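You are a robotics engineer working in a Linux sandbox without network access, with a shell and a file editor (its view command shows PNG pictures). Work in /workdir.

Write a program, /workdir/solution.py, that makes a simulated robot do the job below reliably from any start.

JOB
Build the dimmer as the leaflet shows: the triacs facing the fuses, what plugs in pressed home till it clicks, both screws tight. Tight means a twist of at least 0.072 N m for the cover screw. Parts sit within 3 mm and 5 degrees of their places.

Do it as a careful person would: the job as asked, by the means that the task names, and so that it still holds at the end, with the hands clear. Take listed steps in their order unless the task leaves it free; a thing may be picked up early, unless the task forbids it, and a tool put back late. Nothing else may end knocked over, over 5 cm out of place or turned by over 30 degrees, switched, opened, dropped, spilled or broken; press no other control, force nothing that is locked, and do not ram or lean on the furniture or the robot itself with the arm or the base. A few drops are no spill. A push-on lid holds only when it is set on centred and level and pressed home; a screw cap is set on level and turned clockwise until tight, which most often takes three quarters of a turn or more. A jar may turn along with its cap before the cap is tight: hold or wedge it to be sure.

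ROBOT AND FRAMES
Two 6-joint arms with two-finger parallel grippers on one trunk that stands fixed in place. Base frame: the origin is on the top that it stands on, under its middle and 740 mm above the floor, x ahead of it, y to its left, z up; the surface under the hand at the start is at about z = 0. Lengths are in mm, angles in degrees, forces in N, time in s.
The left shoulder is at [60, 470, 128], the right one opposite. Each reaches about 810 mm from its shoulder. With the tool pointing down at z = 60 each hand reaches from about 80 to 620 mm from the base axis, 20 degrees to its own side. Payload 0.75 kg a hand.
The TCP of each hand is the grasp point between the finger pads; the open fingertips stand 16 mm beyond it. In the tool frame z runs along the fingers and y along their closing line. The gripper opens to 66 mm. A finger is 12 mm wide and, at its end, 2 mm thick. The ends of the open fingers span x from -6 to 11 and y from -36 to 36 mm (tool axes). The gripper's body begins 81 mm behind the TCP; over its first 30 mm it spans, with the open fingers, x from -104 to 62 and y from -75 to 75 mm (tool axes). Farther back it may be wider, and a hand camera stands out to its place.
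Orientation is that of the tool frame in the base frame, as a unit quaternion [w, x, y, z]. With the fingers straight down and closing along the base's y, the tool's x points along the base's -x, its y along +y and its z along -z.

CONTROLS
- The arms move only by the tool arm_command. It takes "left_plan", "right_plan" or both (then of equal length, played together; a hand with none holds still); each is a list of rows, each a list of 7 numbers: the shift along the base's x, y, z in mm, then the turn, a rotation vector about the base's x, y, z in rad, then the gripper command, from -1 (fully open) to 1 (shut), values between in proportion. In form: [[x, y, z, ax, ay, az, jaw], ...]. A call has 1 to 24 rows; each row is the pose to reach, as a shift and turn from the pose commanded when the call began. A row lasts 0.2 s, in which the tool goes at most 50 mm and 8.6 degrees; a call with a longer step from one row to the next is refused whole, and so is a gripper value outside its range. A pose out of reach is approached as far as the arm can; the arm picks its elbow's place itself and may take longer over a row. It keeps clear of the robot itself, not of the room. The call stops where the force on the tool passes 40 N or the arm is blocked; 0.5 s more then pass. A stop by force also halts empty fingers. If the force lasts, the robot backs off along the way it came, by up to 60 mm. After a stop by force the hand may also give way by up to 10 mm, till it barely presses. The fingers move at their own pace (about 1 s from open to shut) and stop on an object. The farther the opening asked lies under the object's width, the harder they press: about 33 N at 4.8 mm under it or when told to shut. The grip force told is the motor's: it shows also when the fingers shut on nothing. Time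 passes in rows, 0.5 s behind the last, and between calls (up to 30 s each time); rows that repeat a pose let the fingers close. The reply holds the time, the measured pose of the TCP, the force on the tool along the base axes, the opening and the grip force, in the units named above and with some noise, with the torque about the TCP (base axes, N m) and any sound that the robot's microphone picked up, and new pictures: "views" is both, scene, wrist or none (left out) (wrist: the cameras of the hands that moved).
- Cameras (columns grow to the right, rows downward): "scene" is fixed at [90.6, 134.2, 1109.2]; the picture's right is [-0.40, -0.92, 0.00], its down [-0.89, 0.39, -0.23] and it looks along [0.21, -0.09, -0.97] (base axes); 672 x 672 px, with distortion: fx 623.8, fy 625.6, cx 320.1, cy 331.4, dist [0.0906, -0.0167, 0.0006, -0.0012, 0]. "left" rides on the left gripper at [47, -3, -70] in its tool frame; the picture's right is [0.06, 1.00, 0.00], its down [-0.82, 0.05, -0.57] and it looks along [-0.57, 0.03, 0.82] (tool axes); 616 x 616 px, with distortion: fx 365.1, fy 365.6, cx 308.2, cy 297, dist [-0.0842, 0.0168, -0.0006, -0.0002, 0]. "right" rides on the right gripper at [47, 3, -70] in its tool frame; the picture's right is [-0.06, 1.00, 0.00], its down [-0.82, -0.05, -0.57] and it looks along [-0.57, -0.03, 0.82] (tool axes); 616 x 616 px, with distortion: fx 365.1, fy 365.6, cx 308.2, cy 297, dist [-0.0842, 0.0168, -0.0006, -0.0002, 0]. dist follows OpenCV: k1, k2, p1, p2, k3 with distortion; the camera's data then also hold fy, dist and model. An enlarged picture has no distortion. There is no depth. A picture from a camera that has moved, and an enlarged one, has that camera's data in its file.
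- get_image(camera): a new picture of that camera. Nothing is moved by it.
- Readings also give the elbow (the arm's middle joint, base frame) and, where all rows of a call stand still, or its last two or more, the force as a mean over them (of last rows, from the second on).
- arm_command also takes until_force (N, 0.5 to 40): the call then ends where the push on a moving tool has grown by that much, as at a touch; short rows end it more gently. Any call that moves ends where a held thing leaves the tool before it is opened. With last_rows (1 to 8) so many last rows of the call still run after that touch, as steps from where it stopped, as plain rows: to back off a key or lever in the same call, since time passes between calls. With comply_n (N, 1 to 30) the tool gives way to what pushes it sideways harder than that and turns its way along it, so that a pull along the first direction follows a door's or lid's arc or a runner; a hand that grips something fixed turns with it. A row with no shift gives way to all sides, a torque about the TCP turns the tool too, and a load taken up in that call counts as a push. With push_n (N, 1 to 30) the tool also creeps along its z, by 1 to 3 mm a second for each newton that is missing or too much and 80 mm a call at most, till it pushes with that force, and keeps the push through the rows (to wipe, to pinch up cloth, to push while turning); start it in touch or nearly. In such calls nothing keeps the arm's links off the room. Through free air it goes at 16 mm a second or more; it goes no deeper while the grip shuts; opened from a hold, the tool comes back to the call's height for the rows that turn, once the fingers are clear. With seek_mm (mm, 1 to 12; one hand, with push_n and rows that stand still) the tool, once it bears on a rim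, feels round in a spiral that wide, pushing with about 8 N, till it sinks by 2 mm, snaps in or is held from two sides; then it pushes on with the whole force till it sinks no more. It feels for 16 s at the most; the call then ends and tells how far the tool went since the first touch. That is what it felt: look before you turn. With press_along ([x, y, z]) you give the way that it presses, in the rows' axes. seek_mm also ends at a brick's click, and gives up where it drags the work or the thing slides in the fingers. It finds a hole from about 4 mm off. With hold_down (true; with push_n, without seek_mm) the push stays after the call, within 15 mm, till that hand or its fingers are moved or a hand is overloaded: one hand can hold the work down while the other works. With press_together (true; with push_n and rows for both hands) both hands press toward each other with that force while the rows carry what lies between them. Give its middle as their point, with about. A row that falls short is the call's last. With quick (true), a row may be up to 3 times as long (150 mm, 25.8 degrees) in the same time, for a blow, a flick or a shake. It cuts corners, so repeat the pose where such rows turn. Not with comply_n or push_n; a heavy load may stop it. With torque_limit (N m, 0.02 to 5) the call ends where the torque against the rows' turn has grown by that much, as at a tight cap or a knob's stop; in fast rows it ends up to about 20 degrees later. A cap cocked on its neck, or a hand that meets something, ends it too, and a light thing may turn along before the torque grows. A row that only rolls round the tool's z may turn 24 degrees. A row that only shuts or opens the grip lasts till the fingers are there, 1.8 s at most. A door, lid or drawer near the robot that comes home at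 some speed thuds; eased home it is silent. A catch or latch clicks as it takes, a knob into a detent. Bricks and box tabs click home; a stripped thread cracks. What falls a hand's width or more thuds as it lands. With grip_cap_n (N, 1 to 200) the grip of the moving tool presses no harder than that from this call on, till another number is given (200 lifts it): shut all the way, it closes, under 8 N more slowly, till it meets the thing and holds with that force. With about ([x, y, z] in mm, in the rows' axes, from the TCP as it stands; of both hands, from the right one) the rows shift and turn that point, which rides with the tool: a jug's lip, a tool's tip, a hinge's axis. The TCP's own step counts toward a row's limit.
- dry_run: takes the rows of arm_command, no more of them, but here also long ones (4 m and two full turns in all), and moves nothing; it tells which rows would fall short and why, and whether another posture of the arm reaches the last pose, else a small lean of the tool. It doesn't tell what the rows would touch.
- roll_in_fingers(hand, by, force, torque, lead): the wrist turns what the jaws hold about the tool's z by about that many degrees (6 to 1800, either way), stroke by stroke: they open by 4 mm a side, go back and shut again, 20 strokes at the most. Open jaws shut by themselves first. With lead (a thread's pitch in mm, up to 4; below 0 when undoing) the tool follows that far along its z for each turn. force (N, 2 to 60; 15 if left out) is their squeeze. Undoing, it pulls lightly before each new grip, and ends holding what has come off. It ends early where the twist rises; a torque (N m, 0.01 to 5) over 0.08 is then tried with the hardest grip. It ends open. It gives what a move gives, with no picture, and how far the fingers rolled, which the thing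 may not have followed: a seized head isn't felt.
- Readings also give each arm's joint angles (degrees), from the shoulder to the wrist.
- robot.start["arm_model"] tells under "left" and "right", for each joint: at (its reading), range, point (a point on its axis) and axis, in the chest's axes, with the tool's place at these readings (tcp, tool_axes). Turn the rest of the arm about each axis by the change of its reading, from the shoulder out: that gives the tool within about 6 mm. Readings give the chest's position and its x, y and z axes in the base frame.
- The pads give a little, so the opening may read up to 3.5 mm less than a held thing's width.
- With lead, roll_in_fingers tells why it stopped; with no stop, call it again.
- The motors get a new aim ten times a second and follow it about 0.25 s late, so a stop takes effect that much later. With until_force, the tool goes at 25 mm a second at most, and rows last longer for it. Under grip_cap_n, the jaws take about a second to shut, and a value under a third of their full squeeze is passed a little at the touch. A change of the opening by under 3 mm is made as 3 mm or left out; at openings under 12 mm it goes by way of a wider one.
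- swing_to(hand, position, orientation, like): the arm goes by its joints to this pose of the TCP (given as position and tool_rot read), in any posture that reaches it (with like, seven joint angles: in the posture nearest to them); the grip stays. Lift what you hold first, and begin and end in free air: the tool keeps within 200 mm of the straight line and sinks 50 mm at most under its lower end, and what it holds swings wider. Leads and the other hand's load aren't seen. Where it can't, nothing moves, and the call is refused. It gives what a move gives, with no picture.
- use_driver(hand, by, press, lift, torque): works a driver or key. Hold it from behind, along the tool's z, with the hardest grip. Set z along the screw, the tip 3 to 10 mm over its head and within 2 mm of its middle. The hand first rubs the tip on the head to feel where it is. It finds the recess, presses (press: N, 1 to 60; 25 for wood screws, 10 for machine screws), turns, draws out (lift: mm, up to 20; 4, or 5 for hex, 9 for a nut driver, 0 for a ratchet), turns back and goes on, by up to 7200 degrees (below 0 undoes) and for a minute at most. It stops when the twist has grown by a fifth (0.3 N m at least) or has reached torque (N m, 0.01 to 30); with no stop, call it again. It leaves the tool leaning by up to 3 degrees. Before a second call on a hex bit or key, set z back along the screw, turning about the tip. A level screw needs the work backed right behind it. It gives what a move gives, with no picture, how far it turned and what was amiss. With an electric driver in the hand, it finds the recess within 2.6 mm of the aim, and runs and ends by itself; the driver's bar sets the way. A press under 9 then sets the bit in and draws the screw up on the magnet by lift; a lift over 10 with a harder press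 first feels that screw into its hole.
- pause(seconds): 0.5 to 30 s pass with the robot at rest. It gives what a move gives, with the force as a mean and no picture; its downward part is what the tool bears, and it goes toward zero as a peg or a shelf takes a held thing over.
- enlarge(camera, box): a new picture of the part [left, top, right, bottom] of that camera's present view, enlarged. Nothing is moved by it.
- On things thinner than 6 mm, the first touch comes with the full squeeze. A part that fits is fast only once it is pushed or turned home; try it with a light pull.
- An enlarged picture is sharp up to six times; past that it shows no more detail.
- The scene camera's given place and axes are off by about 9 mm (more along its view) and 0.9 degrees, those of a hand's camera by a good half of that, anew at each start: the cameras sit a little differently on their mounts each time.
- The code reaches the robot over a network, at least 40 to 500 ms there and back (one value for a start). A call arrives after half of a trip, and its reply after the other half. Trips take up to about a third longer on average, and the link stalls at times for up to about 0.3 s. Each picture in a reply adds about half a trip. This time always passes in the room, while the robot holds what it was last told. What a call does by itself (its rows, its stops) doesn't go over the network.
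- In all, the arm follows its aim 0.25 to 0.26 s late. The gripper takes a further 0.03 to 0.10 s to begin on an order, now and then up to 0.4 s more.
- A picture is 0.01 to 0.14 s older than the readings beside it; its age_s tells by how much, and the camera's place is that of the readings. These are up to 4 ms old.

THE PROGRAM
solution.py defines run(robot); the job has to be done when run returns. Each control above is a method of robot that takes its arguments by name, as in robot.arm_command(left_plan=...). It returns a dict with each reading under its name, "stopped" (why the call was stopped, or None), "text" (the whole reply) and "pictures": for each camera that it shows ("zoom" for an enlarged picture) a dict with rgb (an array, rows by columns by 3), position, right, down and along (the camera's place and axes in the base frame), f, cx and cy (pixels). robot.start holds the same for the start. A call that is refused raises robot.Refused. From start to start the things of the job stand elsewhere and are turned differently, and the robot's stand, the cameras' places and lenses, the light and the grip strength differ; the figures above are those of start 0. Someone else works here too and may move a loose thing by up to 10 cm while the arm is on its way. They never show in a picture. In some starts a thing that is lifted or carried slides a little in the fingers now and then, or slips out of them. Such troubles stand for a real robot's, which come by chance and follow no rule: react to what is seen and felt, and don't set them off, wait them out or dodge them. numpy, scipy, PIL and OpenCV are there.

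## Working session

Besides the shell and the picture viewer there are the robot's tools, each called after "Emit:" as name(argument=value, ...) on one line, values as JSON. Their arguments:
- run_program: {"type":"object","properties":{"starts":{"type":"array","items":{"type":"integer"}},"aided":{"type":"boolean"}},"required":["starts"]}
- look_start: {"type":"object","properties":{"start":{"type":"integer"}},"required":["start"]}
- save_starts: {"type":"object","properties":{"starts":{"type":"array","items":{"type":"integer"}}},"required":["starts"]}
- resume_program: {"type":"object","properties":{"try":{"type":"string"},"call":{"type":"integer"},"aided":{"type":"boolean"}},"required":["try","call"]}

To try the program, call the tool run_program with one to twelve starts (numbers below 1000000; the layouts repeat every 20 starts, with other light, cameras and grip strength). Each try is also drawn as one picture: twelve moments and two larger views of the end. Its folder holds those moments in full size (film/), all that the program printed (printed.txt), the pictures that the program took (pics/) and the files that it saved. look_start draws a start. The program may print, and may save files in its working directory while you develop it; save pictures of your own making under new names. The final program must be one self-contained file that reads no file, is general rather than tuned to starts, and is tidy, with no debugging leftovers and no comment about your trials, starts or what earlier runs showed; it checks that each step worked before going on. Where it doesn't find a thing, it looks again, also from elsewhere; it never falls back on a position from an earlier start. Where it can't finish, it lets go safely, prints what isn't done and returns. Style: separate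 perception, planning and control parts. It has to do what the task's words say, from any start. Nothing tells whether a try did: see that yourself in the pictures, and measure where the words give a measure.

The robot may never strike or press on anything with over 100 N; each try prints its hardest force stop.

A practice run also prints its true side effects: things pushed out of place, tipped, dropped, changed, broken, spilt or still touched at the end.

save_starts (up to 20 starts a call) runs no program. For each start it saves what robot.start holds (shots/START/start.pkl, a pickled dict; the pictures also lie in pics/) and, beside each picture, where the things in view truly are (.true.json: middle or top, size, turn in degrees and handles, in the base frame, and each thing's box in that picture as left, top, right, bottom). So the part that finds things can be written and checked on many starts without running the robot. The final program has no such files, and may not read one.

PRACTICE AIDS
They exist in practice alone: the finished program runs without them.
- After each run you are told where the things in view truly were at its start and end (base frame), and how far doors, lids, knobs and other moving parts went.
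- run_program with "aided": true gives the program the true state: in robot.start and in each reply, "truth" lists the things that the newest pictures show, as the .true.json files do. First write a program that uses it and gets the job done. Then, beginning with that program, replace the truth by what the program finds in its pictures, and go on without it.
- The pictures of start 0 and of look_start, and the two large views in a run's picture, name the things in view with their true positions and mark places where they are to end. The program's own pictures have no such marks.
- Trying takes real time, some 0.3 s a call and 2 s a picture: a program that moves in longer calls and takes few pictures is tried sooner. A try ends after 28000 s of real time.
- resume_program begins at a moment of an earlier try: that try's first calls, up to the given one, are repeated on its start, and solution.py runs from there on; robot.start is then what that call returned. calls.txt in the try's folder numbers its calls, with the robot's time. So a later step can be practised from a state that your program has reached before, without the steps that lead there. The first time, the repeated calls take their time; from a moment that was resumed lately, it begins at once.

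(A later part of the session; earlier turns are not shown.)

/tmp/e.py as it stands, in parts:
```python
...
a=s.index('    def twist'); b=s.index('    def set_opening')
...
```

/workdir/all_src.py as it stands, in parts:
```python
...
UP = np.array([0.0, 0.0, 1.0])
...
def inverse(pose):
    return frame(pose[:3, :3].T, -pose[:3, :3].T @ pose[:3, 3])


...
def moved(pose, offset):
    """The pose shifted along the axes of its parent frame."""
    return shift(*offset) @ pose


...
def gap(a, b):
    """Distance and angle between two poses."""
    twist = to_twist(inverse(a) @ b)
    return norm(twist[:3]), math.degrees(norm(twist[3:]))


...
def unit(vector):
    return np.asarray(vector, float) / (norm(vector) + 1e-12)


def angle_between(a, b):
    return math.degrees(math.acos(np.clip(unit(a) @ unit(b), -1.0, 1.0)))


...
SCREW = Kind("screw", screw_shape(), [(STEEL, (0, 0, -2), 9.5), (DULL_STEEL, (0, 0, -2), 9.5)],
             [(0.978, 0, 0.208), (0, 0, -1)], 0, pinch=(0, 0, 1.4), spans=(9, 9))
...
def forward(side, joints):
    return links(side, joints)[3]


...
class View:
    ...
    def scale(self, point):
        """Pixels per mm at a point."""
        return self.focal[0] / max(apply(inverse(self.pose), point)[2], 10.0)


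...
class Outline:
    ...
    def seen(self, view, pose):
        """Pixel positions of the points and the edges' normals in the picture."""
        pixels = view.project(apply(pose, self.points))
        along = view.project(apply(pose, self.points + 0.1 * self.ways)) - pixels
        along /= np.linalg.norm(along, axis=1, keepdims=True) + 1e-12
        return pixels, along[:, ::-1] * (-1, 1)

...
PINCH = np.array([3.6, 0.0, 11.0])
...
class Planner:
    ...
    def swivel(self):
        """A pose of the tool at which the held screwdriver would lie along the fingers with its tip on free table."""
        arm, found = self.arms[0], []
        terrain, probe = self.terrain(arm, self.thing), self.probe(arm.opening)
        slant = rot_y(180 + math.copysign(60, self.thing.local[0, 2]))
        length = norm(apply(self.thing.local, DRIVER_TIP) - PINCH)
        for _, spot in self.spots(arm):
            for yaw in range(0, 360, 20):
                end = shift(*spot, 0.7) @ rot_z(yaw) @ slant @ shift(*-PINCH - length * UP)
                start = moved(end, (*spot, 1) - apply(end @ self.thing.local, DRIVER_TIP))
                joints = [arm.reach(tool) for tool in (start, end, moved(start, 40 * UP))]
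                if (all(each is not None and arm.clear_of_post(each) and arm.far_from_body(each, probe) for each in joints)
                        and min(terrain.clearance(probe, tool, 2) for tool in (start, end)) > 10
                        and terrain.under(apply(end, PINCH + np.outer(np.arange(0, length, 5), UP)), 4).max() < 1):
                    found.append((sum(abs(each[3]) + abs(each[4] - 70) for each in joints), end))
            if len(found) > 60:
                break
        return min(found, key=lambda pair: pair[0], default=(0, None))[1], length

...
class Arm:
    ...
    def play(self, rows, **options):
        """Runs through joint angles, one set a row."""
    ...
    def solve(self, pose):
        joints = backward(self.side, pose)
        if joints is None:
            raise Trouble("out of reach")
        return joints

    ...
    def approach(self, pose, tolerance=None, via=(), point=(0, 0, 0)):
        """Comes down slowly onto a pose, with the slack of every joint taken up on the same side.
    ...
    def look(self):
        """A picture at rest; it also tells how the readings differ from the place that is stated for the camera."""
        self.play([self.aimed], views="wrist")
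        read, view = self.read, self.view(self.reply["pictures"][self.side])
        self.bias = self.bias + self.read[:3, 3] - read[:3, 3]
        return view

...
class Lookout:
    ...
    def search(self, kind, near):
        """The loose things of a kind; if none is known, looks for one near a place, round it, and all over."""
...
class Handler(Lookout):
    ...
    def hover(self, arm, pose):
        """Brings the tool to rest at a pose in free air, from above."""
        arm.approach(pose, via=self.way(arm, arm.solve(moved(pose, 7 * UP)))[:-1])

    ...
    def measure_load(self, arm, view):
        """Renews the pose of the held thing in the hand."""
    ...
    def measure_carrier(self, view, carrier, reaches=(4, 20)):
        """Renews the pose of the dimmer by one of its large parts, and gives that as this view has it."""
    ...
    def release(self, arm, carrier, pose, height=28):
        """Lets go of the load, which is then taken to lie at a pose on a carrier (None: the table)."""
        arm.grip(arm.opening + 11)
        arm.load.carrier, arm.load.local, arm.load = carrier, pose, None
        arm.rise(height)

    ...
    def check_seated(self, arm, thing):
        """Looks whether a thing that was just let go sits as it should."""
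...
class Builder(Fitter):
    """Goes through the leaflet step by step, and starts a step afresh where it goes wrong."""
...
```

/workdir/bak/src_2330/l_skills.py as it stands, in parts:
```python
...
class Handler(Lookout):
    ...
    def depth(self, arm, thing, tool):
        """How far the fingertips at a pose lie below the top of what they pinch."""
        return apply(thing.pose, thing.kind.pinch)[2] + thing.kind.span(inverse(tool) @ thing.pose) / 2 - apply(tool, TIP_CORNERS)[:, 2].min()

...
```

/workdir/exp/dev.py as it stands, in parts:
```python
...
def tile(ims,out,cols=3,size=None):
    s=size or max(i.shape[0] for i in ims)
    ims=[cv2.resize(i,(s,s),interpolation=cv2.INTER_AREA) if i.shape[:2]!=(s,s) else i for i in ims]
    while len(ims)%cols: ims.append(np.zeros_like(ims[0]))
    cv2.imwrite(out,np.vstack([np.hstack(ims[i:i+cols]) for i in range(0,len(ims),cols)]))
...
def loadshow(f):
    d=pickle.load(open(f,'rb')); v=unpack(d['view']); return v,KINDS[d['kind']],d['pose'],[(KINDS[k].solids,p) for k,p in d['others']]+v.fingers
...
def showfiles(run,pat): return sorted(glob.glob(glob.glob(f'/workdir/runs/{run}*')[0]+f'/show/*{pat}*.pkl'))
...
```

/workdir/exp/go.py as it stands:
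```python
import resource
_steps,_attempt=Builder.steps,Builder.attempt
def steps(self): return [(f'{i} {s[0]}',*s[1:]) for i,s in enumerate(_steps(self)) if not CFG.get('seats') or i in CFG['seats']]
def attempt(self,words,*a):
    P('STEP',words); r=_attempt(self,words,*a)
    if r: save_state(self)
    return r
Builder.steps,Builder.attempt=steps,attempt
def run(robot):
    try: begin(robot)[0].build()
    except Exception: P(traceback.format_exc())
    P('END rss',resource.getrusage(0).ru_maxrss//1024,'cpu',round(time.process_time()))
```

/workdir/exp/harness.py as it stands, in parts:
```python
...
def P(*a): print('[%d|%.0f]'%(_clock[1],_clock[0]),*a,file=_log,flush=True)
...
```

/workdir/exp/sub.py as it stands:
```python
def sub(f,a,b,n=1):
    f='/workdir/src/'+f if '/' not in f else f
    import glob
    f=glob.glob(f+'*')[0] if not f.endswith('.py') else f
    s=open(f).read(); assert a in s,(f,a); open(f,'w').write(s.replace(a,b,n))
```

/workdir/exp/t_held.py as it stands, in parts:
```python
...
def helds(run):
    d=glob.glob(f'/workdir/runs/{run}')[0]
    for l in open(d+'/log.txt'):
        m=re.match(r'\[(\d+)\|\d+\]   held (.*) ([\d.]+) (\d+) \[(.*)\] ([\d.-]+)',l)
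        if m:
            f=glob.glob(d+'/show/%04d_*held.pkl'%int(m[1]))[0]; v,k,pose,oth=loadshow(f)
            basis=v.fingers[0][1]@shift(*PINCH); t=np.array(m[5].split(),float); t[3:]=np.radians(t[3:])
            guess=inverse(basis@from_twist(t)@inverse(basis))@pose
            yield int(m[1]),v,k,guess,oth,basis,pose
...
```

```bash
cd /workdir; cat > /tmp/v.py <<'E'
from dev import *
ims=[]
for r,p in (('054_start142','0633*held'),('054_start134','0536*held'),('054_start134','0529*held'),('054_start120','*held')):
    f=showfiles(r,p)
    f=[x for x in f if loadshow(x)[1] is SCREW][-1]
    v,k,pose,o=loadshow(f); print(f,v.size,v.focal,v.scale(pose[:3,3]))
    ims.append(np.clip(v.rgb[:,:,::-1]*1.5,0,255).astype(np.uint8))
tile(ims,'/tmp/a.png',2,760)
E
./py /tmp/v.py
```

```text
/workdir/runs/054_start142/show/0633_108_held.pkl [616 616] [2023.1 2023.1] 21.63356733370041
/workdir/runs/054_start134/show/0536_089_held.pkl [616 616] [2176.5 2176.5] 21.67080488743369
/workdir/runs/054_start134/show/0529_087_held.pkl [616 616] [2178.5 2178.5] 21.70032590355765
/workdir/runs/054_start120/show/0559_101_held.pkl [616 616] [1879.6 1879.6] 21.730146320239385
```

View /tmp/a.png

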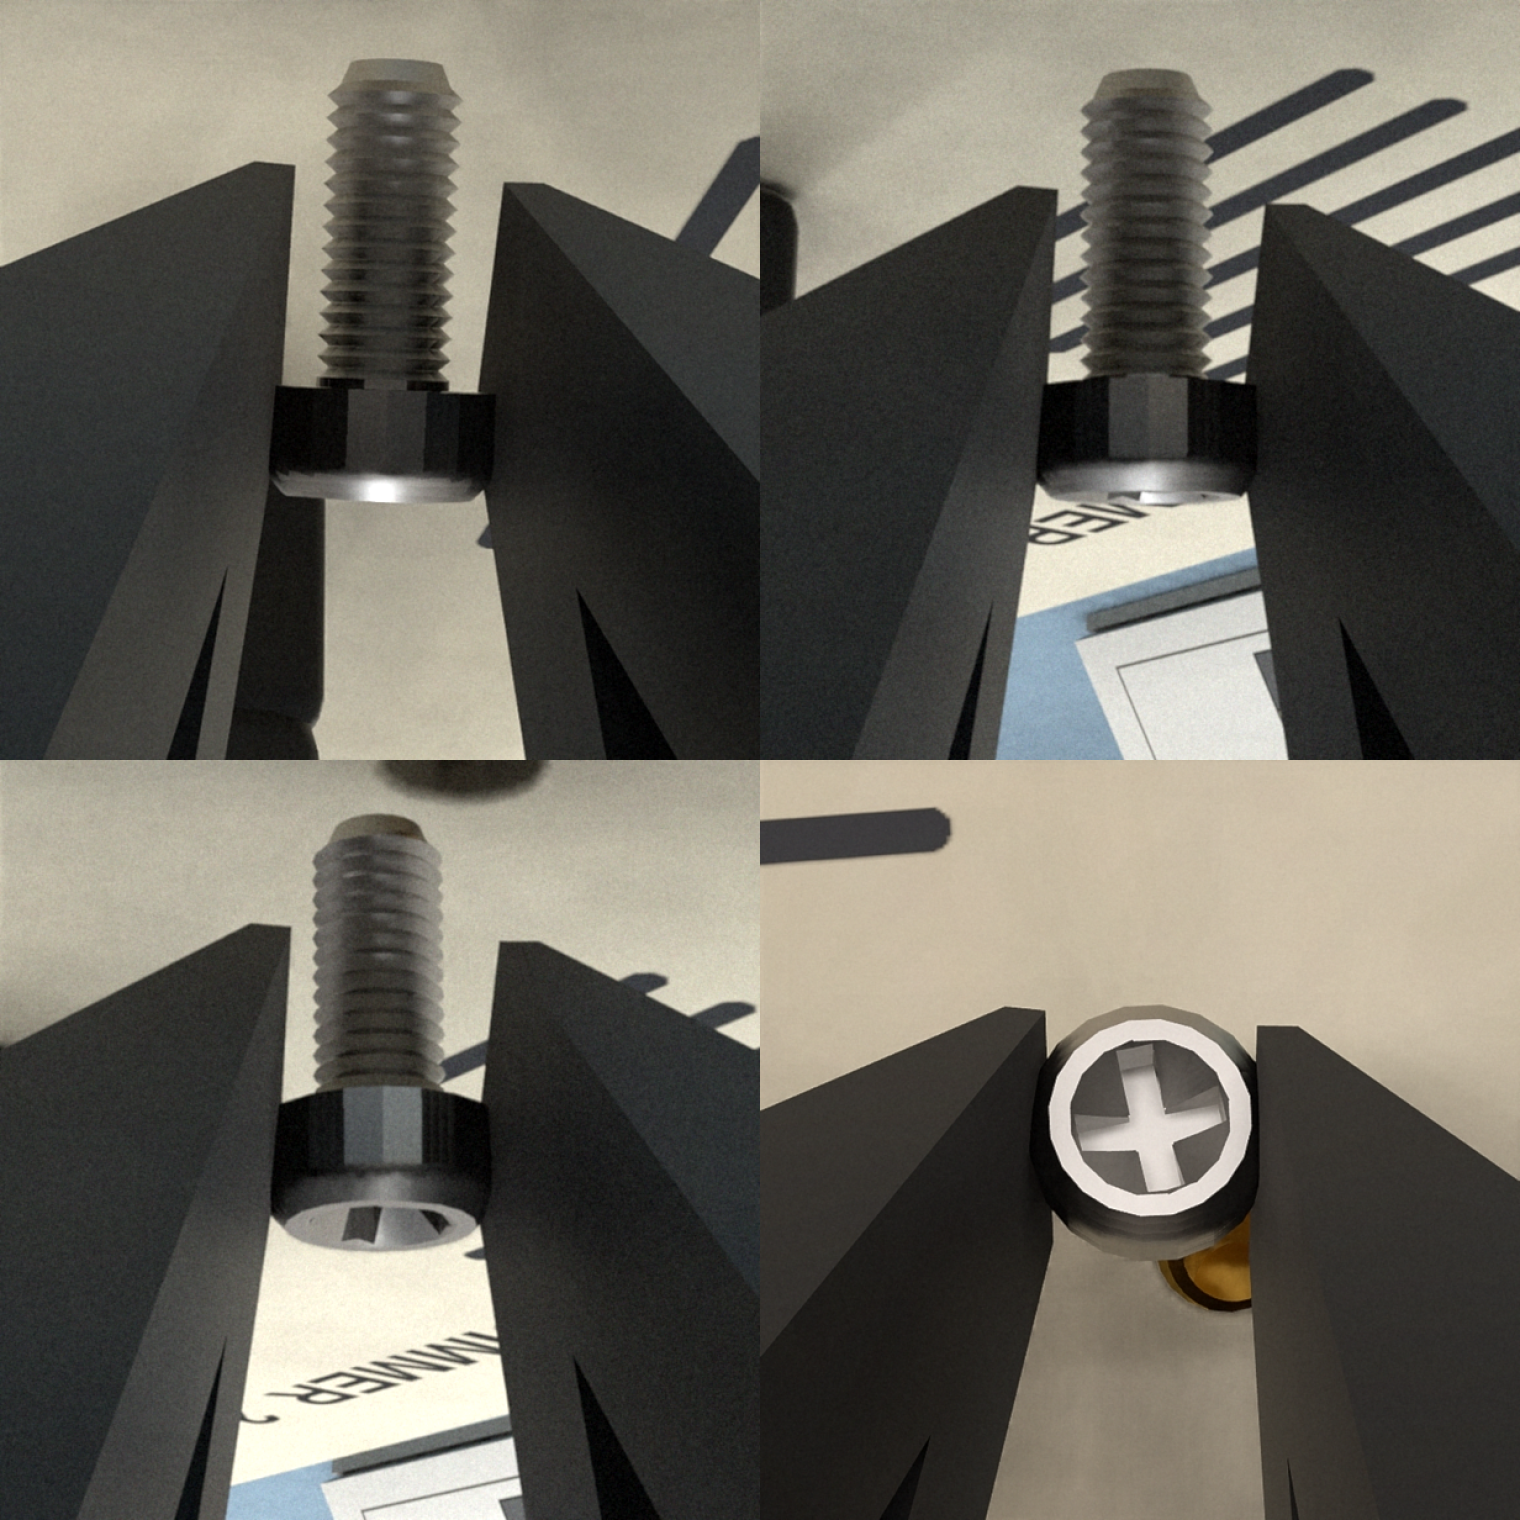

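```bash
cd /workdir; cat > /tmp/v.py <<'E'
from dev import *
import re
for r in sorted(glob.glob('/workdir/runs/05[024]_*')):
    L=open(r+'/log.txt').read().split('\n'); on=False; first=False
    for l in L:
        if 'STEP' in l: on='STEP 14' in l or 'STEP 15' in l
        if not on: continue
        if 'MOVE' in l: first=l.strip().endswith('True'); mv=re.search(r'lean \d+ \d+',l)[0]; call=None
        if first and 'held screw' in l and call is None: call=int(l[1:l.index('|')])
        if first and 'lowered -0.8' in l and call:
            f=glob.glob(r+'/show/%04d*held*'%call)
            if f:
                v,k,pose,o=loadshow(f[0]); los=unit(pose[:3,3]-v.pose[:3,3]); d=np.array(re.findall(r'-?\d+\.\d*',l.split('-0.8',1)[1])[:3],float)
                h=unit(los*(1,1,0))
                print(os.path.basename(r),call,mv,'view angle',round(angle_between(los,-UP)),'along %.1f across %.1f z %.1f'%(d@h,np.cross(h,d)[2],d[2]),'<<<' if d[2]>2.7 else '')
            first=False
E
./py /tmp/v.py | sort -k8,8n
```

```text
054_start136 663 lean 50 28 view angle 0 along 0.2 across -0.4 z 0.2 
050_start108 732 lean 50 28 view angle 1 along -0.1 across 0.0 z 0.7 
050_start108 694 lean 50 28 view angle 2 along 0.1 across 0.1 z 0.9 
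052_start122 691 lean 50 28 view angle 2 along 0.7 across 0.9 z 3.5 <<<
054_start138 582 lean 50 28 view angle 2 along -0.4 across 0.3 z -0.1 
050_start103 612 lean 50 28 view angle 3 along -0.7 across 0.1 z 0.4 
050_start105 640 lean 50 28 view angle 3 along -0.6 across 0.0 z 2.0 
050_start106 561 lean 50 28 view angle 3 along 0.2 across -0.7 z 0.8 
050_start110 537 lean 50 28 view angle 3 along -0.2 across -0.1 z 1.3 
054_start137 559 lean 50 28 view angle 3 along -0.3 across -0.1 z 1.5 
054_start138 626 lean 50 28 view angle 3 along -0.1 across 0.4 z 0.4 
050_start102 586 lean 50 28 view angle 4 along 0.3 across 0.1 z -0.1 
050_start103 648 lean 50 28 view angle 4 along -0.7 across -0.5 z 2.5 
054_start134 618 lean 50 28 view angle 4 along -0.7 across 2.3 z 4.4 <<<
052_start115 558 lean 50 28 view angle 5 along 0.7 across -0.1 z 0.4 
052_start117 634 lean 50 28 view angle 5 along -0.4 across -0.4 z 0.3 
052_start122 766 lean 45 33 view angle 5 along -0.9 across -0.4 z 1.8 
054_start120 520 lean 50 28 view angle 5 along -0.5 across 0.1 z 0.6 
054_start142 686 lean 50 28 view angle 5 along -1.3 across 1.0 z 3.2 <<<
054_start133 643 lean 45 33 view angle 9 along 0.6 across 0.2 z 4.6 <<<
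052_start114 586 lean 40 38 view angle 10 along 0.0 across -0.3 z 1.1 
050_start101 694 lean 40 38 view angle 11 along 1.7 across -0.6 z 2.0 
050_start104 605 lean 40 38 view angle 11 along 5.2 across -0.4 z 7.5 <<<
054_start136 639 lean 40 38 view angle 12 along -0.5 across -0.0 z -0.0 
050_start107 510 lean 40 38 view angle 13 along 0.6 across -0.5 z 0.3 
054_start120 559 lean 35 43 view angle 13 along -0.6 across 0.0 z 0.6 
050_start102 627 lean 35 43 view angle 14 along 0.4 across 0.3 z 4.5 <<<
054_start124 638 lean 35 43 view angle 14 along 0.6 across -1.1 z 3.7 <<<
054_start124 677 lean 35 43 view angle 14 along -0.1 across -0.0 z 0.8 
054_start134 690 lean 35 43 view angle 14 along 0.3 across 0.5 z 6.7 <<<
050_start110 562 lean 35 43 view angle 15 along 0.1 across -0.2 z 2.8 <<<
050_start101 715 lean 35 43 view angle 16 along 0.1 across -0.4 z -0.1 
050_start104 565 lean 35 43 view angle 16 along 0.2 across 0.0 z 1.3 
052_start117 675 lean 40 38 view angle 16 along -0.4 across 0.2 z 1.1 
052_start119 577 lean 35 43 view angle 16 along -0.5 across -0.2 z 1.0 
050_start105 585 lean 35 43 view angle 17 along -0.4 across -0.2 z 1.1 
050_start106 597 lean 35 43 view angle 17 along -0.4 across 0.5 z 0.4 
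050_start107 550 lean 35 43 view angle 17 along -0.4 across 0.2 z 1.7 
052_start119 617 lean 35 43 view angle 17 along -0.0 across 0.3 z 0.8 
050_start109 565 lean 35 43 view angle 18 along -1.1 across -0.6 z 3.0 <<<
052_start115 593 lean 35 43 view angle 21 along 0.2 across 0.4 z 5.6 <<<
054_start134 565 lean 0 0 view angle 31 along -1.5 across 0.1 z -0.5 
050_start109 516 lean 45 33 view angle 59 along -0.2 across 0.0 z 6.5 <<<
054_start133 588 lean 45 33 view angle 60 along -0.5 across 0.2 z 3.6 <<<
054_start142 617 lean 45 33 view angle 60 along 2.1 across 1.3 z 7.2 <<<
054_start124 531 lean 45 33 view angle 63 along -0.1 across -0.1 z 7.2 <<<
052_start114 532 lean 40 38 view angle 67 along 3.4 across -1.7 z 7.1 <<<
054_start137 605 lean 35 43 view angle 69 along -0.6 across 0.4 z -0.4 
054_start134 529 lean 35 43 view angle 71 along 3.3 across 0.5 z 5.9 <<<
```

```bash
cd /workdir; sed -n 130,367p src/i_planning.py
```

```text
    costs = 12 + np.linalg.norm(steps * (1, 1, 1, 0.6, 0.6, 0.4), axis=2) + 150 * wide_swings
    for bands in ((7, 25), (25, 60)):
        path = cheapest_path(costs, len(first), functools.partial(passable, bands))
        if path:
            return list(nodes[path])
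    raise Trouble("no free way")


def posture(side, point, out, aside, roll):
    """An orientation of the tool over a point: leaning outward and aside, and rolled about its fingers."""
    return rot_z(heading(point - SHOULDERS[side])) @ rot_x(aside) @ rot_y(-out) @ rot_z(roll) @ rot_y(180)


def viewpoints(arm, terrain, point, distance):
    """Joint angles at which the hand camera sees a point from a distance, each with its line of sight."""
    probe, found = Probe(WIDEST), []
    for angles in itertools.product((-15, 0, 15, 30, 45, 60), (-25, 0, 25), range(-150, 151, 30)):
        turn = posture(arm.side, point, *angles)
        camera = turn @ arm.calibration.mount @ arm.calibration.told
        sight = camera[:3, :3] @ unit((0, -0.25, 1))
        tool = moved(turn, point - distance * sight - camera[:3, 3])
        joints = arm.reach(tool)
        if joints is not None and terrain.clearance(probe, tool, 2) > 20:
            found.append((joints, sight))
    return found


# ======================================================================================
# Planning, part 2: grasps, and the moves that bring a thing to its seat
# ======================================================================================

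PINCH = np.array([3.6, 0.0, 11.0])
TIP_CORNERS = np.array([[-1.4, 0.0, 16.0], [8.6, 0.0, 16.0]])
LEANS = (0, -10, 10, -20, 20, -30, 30, -35, 35, -40, 40, -45, 45, -50, 50, -55)

Move = collections.namedtuple("Move", "cost arm hold opening target final rough", defaults=(False,))


def lean_of(tool):
    return angle_between(tool[:3, 2], -UP)


def grasps(kind, pose, steepest, aside, rough):
    """Tool poses that pinch a resting thing across a level span, each with that span and a cost.

    Rough ones close from any side, so the thing may shift and turn between the fingers.
    """
    corners, pinch = apply(pose, kind.corners), apply(pose, kind.pinch)
    around = [rot_z(angle)[:3, 0] for angle in range(0, 360, 15)]
    if rough:
        closings = [(way, 2.0 * math.ceil(np.abs((corners - pinch) @ way).max()), 2 * np.ptp(corners @ way)) for way in around]
    elif kind.turns:
        closings = [(s * pose[:3, k], span, 8 * k) for k, span in enumerate(kind.spans) for s in SIDES
                    if span and abs(pose[2, k]) < 0.2]
    elif abs(pose[2, 2]) > 0.9:
        closings = [(way, kind.spans[0], 0) for way in around]
    else:
        closings = [(s * np.cross(pose[:3, 2], UP), kind.spans[0], 0) for s in SIDES]
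    floor = corners[:, 2].min()
    for (closing, span, cost), lean in itertools.product(closings, LEANS):
        if abs(lean) <= steepest:
            turn = rot_z(heading(closing) - 90) @ rot_y(180 - lean)
            tool = moved(turn, pinch + aside * np.cross(closing, UP) - apply(turn, PINCH))
            yield moved(tool, max(0.0, floor + 1.2 - apply(tool, TIP_CORNERS)[:, 2].min()) * UP), span, cost


class Planner:
    """Chooses the next move for one thing: onto its seat if it can be, else to a better rest on the table.

    A bold planner goes as near to the robot's own body as the robot lets it.
    """

    def __init__(self, world, arms, thing, bold=False):
        self.world, self.arms, self.thing, self.kind, self.bold = world, arms, thing, thing.kind, bold
        self.terrain = functools.cache(lambda arm, *left_out: Terrain(world, arm, *left_out))
        self.probe, self.known = functools.cache(Probe), {}

    def strain(self, arm, tool, opening, *left_out):
        """What it costs to have the open hand at a pose: nothing with room all round, infinite if it can't be."""
        key = (arm, opening, left_out, (tool.round(2) + 0.0).tobytes())
            self.known[key] = math.inf
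            joints, terrain, probe = arm.reach(tool), self.terrain(arm, *left_out), self.probe(opening)
            if (joints is not None and terrain.clearance(probe, tool) > 0 and arm.reach(moved(tool, 45 * UP)) is not None
                    and terrain.clearance(probe, tool, 2) > -100 and arm.clear_of_post(joints)
                    and ((far := arm.far_from_body(joints, probe)) or self.bold and arm.rehearse(joints))):
                cramped = sum(terrain.clearance(probe, tool, extra) < 0 for extra in (1, 2)) + 2 * (not far)
                margins = np.minimum(joints - arm.offsets - LOWEST, HIGHEST - joints + arm.offsets)
                self.known[key] = 7 * cramped + np.maximum((5, 5, 27, 10, 14, 8) - margins, 0).sum()

    def holds(self, arm, pose, steepest, *left_out, asides=(0,), rough=False):
        """The ways to pick the thing up at a pose: cost, the thing's pose in the hand, and the opening before."""
        if self.thing.carrier is arm and not left_out:
            return [(0.0, self.thing.local, arm.opening + 14)]
        found = []
        for aside in asides:
            for tool, span, cost in grasps(self.kind, pose, steepest, aside, rough):
                strain, opening = min((self.strain(arm, tool, span + spare, *left_out) + toll, span + spare)
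                                      for spare, toll in ((14, 0), (7, 9)))
                if strain < math.inf and self.terrain(arm, *left_out or [self.thing]).clearance(self.probe(span), tool) > 0:
                    cost += sum(30 for other in self.world.tried if all(np.less(gap(other, tool), (15, 25))))
                    found.append((strain + cost + 0.12 * lean_of(tool) + 2 * abs(aside), inverse(tool) @ pose, opening))
        return found

    def pairings(self, arm, holds, target, steepest, final):
        """The moves that carry the thing to a target pose, or to one that looks the same."""
        targets = target @ np.array(self.kind.symmetries)
        slant = 0.4 if final and self.kind is FUSE else 0.07
        for cost, hold, opening in holds:
            tools = targets @ inverse(hold)
            upright = (np.abs(tools[:, 2, 1]) < slant) & (-tools[:, 2, 2] > math.cos(math.radians(steepest)))
            for alike, tool in zip(targets[upright], tools[upright]):
                strain = self.strain(arm, tool, self.kind.span(hold) + 6, self.thing)
                if strain < math.inf:
                    yield Move(cost + strain + (0.3 if final else 0.1) * lean_of(tool), arm, hold, opening, alike, final)

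    def onto_seat(self, pose, seat, goal, *left_out):
        arm, steepest = self.arms[0], 55 if self.kind is SCREW else seat.steepest
        holds = self.holds(arm, pose, steepest, *left_out)
        return min(self.pairings(arm, holds, goal, seat.steepest, True), key=lambda move: move.cost, default=None)

    def spots(self, arm):
        """Free places on the table within an arm's reach, the best for the left arm first."""
        heights = self.terrain(arm, self.thing).layers[0]
        room = cv2.distanceTransform(np.uint8(heights < 0.5), cv2.DIST_L2, 3)[::20, ::20].ravel()
        places = np.indices(heights[::20, ::20].shape).reshape(2, -1).T * 20 + GRID_CORNER
        own, left = (np.linalg.norm(places - SHOULDERS[side][:2], axis=1) for side in (arm.side, "left"))
        near = np.linalg.norm(places - self.thing.pose[:2, 3], axis=1)
        costs = 0.3 * np.maximum(75 - room, 0) + 0.08 * np.maximum(np.abs(left - 370) - 70, 0) + 0.02 * near
        usable = (room > min(self.kind.radius + 8, 66)) & (own < 650) & (near > 15)
        return sorted(zip(costs[usable], map(tuple, places[usable])))

    def promising(self, pose, seat, goal):
        """Whether the left arm could go on from a rest: onto the seat, or by tipping the thing a quarter turn."""
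        if self.onto_seat(pose, seat, goal, self.thing):
            return True
        return tilt(self.kind, pose, goal) > 85 and any(
            inverse(hold)[2, 2] < -0.6 or (pose[2, 2] < -0.9 and abs(inverse(hold)[2, 2]) < 0.8)
            for _, hold, _ in self.holds(self.arms[0], pose, 55, self.thing))

    def onto_table(self, arm, rests, seat, goal, rough=False):
        """The cheapest of the first few moves that leave the thing at a promising rest."""
        steepest, found = 55 if self.kind.radius < 50 else 36, []
        for share in (0.0, 0.27, 0.45):
            aside = share * min(self.kind.radius, 14 if rough else 22)
            holds = self.holds(arm, self.thing.pose, steepest, asides={-aside, aside}, rough=rough)
            if holds:
                break
        terrain, tried = self.terrain(arm, self.thing), 0
        for cost, spot in self.spots(arm) if holds else ():
            for rest, yaw in itertools.product(rests, range(0, 360, 20)):
                target = shift(*spot) @ rot_z(yaw) @ rest
                if terrain.under(apply(target, self.kind.skin), 3).max() < 0.5:
                    tried += 1
                    move = min(self.pairings(arm, holds, target, steepest, False), key=lambda move: move.cost, default=None)
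                    if move and self.promising(target, seat, goal):
                        found.append(move._replace(cost=move.cost + cost, rough=rough))
            if len(found) > 12 or tried > 1500:
                break
        return min(found, key=lambda move: move.cost, default=None)

    def next_move(self, seat, goal):
        move, now = self.onto_seat(self.thing.pose, seat, goal), tilt(self.kind, self.thing.pose, goal)
        tilts = {rest.tobytes(): round(tilt(self.kind, rest, goal) / 45) for rest in self.kind.rests}
        for level, arm in itertools.product(sorted(set(tilts.values())), self.arms):
            if move is None and now / 45 - 2.5 < level < now / 45 + 0.5:
                move = self.onto_table(arm, [rest for rest in self.kind.rests if tilts[rest.tobytes()] == level], seat, goal)
        return move

    def rough_move(self, seat, goal):
        """A move that gets a small thing out of a tight spot by whatever grip there is room for."""
        rest = self.kind.resting(frame(self.thing.pose[:3, :3], 0))
        moves = (self.onto_table(arm, [rest], seat, goal, True) for arm in self.arms if self.kind not in LARGE)
        return next(filter(None, moves), None)

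    def drag(self, holder, seat, goal):
        """A move that draws the holder, with the thing on it, a short way to where the thing can be taken."""
        arm, helper = self.arms[0], Planner(self.world, self.arms, holder, self.bold)
        holds = sorted(helper.holds(arm, holder.pose, 30, asides=(-22, 22)), key=lambda hold: hold[0])
        outward = heading(holder.pose[:3, 3] - SHOULDERS[arm.side])
        for rough, length, turn in itertools.product((False, True), (38, 28, 18), (0, -20, 20, -40, 40, -60, 60)):
            way = length * rot_z(outward + turn)[:3, 0]
            swept = np.vstack([apply(moved(holder.pose, share * way), holder.kind.skin) for share in (0.5, 1.0)])
            there = moved(self.thing.pose, way)
            if (self.terrain(arm, self.thing, holder).under(swept, 1).max() < 0.5
                    and (self.holds(arm, there, 30, self.thing, holder, rough=True) if rough
                         else self.onto_seat(there, seat, goal, self.thing, holder))):
                for cost, hold, opening in holds:
                    if all(self.strain(arm, moved(holder.pose, share * way) @ inverse(hold), opening, self.thing, holder)
                           < math.inf for share in (0.5, 1.0)):
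                        return Move(cost, arm, hold, opening, moved(holder.pose, way), False)
        return None

    def poke(self):
        """A pose of the shut fingertips on the thing's top, aslant to any ribs on it."""
        pose, arm = self.thing.pose, self.arms[0]
        top = np.r_[pose[:2, 3], apply(pose, self.kind.corners)[:, 2].max()]
        turns = [rot_z(heading(self.thing.carrier.pose[:3, 0]) + yaw) @ rot_x(aside) @ rot_y(180 - lean)
                 for yaw in (45, 135, 225, 315) for lean in (0, -8, 8, -16, 16) for aside in (0, -8, 8)]
        tools = [moved(turn, top - apply(turn, TIP_CORNERS.mean(0))) for turn in turns]
        return min(tools, key=lambda tool: min(self.strain(arm, moved(tool, -2 * UP), 0.0, self.thing), 500) + lean_of(tool))

    def swivel(self):
        """A pose of the tool at which the held screwdriver would lie along the fingers with its tip on free table."""
        arm, found = self.arms[0], []
        terrain, probe = self.terrain(arm, self.thing), self.probe(arm.opening)
        slant = rot_y(180 + math.copysign(60, self.thing.local[0, 2]))
        length = norm(apply(self.thing.local, DRIVER_TIP) - PINCH)
        for _, spot in self.spots(arm):
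            for yaw in range(0, 360, 20):
                end = shift(*spot, 0.7) @ rot_z(yaw) @ slant @ shift(*-PINCH - length * UP)
                start = moved(end, (*spot, 1) - apply(end @ self.thing.local, DRIVER_TIP))
                joints = [arm.reach(tool) for tool in (start, end, moved(start, 40 * UP))]
                if (all(each is not None and arm.clear_of_post(each) and arm.far_from_body(each, probe) for each in joints)
                        and min(terrain.clearance(probe, tool, 2) for tool in (start, end)) > 10
                        and terrain.under(apply(end, PINCH + np.outer(np.arange(0, length, 5), UP)), 4).max() < 1):
                    found.append((sum(abs(each[3]) + abs(each[4] - 70) for each in joints), end))
            if len(found) > 60:
                break
        return min(found, key=lambda pair: pair[0], default=(0, None))[1], length

    def driver_grasp(self, pose):
        """The hold on the screwdriver at a pose that is most nearly along it, from behind."""
        arm = self.arms[0]
        holds = [(cost + 150 * hold[2, 2], hold, opening) for cost, hold, opening in self.holds(arm, pose, 55, self.thing)
                 if hold[2, 2] < -0.2]
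        if not holds:
            raise Trouble("no way to take the screwdriver")
        cost, hold, opening = min(holds, key=lambda entry: entry[0])
        return Move(cost, arm, hold, opening, pose, False)


def tilt(kind, pose, goal):
    """By how many degrees a thing has to be tipped to stand as it does at its goal."""
    return min(angle_between(pose[2, :3], (goal @ alike)[2, :3]) for alike in kind.symmetries)
```

```bash
cd /workdir; cp -r src bak/src_0430; cat exp/sub.py; cat > /tmp/e.py <<'E'
from sub import sub
sub('i_','''        arm, steepest = self.arms[0], 55 if self.kind is SCREW else seat.steepest
        holds = self.holds(arm, pose, steepest, *left_out)
''','''        """The cheapest move onto a seat. A screw is held so that the camera looks along it, and can aim it well."""
        arm = self.arms[0]
        holds = self.holds(arm, pose, 55 if self.kind is SCREW else seat.steepest, *left_out)
        if self.kind is SCREW:
            eye = arm.calibration.told[:3, 3] - PINCH
            holds = [(cost + askew, hold, opening) for cost, hold, opening in holds
                     if (askew := angle_between(hold[:3, 2], eye)) < (19 if self.bold else 9)]
''')
sub('j_','''    def rise(self, height):''','''    def feel_down(self, depth):
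        """Goes down in small steps until the tool comes to rest on something, or by a depth."""
        start, heights = forward(self.side, self.aimed), [self.pose[2, 3]]
        for sunk in np.linspace(0, depth, math.ceil(depth / 0.85) + 1)[1:]:
            self.play([self.solve(moved(start, -sunk * UP))])
            heights.append(self.pose[2, 3])
            if len(heights) > 3 and heights[-3] - heights[-1] < 0.55 and sunk - heights[0] + heights[-1] > 1.1:
                break
        P('    felt', -np.diff(heights), self.force) #dev

    def rise(self, height):''')
E
./py /tmp/e.py
cat > exp/x_screw.py <<'E'
_ins=Builder.insert
def tilts(arm):
    return [(t['tilt'],t['centre']) for t in (lambda T:T.get('things',[]) if isinstance(T,dict) else T)(arm.reply.get('truth',[])) if t['name']=='cover screw' and t['centre'][2]>60]
def insert(self,move,seat,carrier):
    arm,thing=move.arm,move.arm.load
    if thing.kind is not SCREW: return _ins(self,move,seat,carrier)
    place=min((seat.pose@alike for alike in thing.kind.symmetries),key=lambda place:gap(carrier.pose@place,move.target)[1])
    tool=move.target@inverse(thing.local)
    self.hover(arm,moved(tool,(seat.entry+8)*UP))
    ex=unit(tool[:3,0]*(1,1,0)); ey=np.cross(UP,ex); h0=seat.entry
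    for a,b in ((0,7),(0,0),(0.8,0),(-0.8,0),(0,0.8),(0,-0.8),(1.5,0),(-1.5,0),(0,1.5),(0,-1.5),(0,0)):
        view=arm.look(); tr=tilts(arm); self.measure_load(arm,view); seen=self.measure_carrier(view,carrier)
        tool=seen@place@inverse(thing.local); aim=moved(tool,a*ex+b*ey)
        arm.approach(moved(aim,(h0+(3.5 if b==7 else 2.5))*UP),0.5); d0=(arm.pose-tool)[:3,3]
        arm.feel_down(12)
        d=(arm.pose-tool)[:3,3]
        if b==7: h0=d[2]
        P('SCAN',(a,b),'start',np.array([d0@ex,d0@ey]),'end',np.array([d@ex,d@ey]),'h %.2f'%d[2],'depth %.2f'%(h0-d[2]),arm.force,tr)
        last=(a,b)==(0,0) and thing.__dict__.get('z'); thing.z=(a,b)==(0,-1.5)
        if not last: arm.rise(max(tool[2,3]+seat.entry+8-arm.pose[2,3],8))
    self.release(arm,carrier,place); self.check_seated(arm,thing)
Builder.insert=insert
E
cat exp/go.py >> exp/x_screw.py; ./res - 0 "0,13,14,15" x_screw
```

```text
def sub(f,a,b,n=1):
    f='/workdir/src/'+f if '/' not in f else f
    import glob
    f=glob.glob(f+'*')[0] if not f.endswith('.py') else f
    s=open(f).read(); assert a in s,(f,a); open(f,'w').write(s.replace(a,b,n))
```

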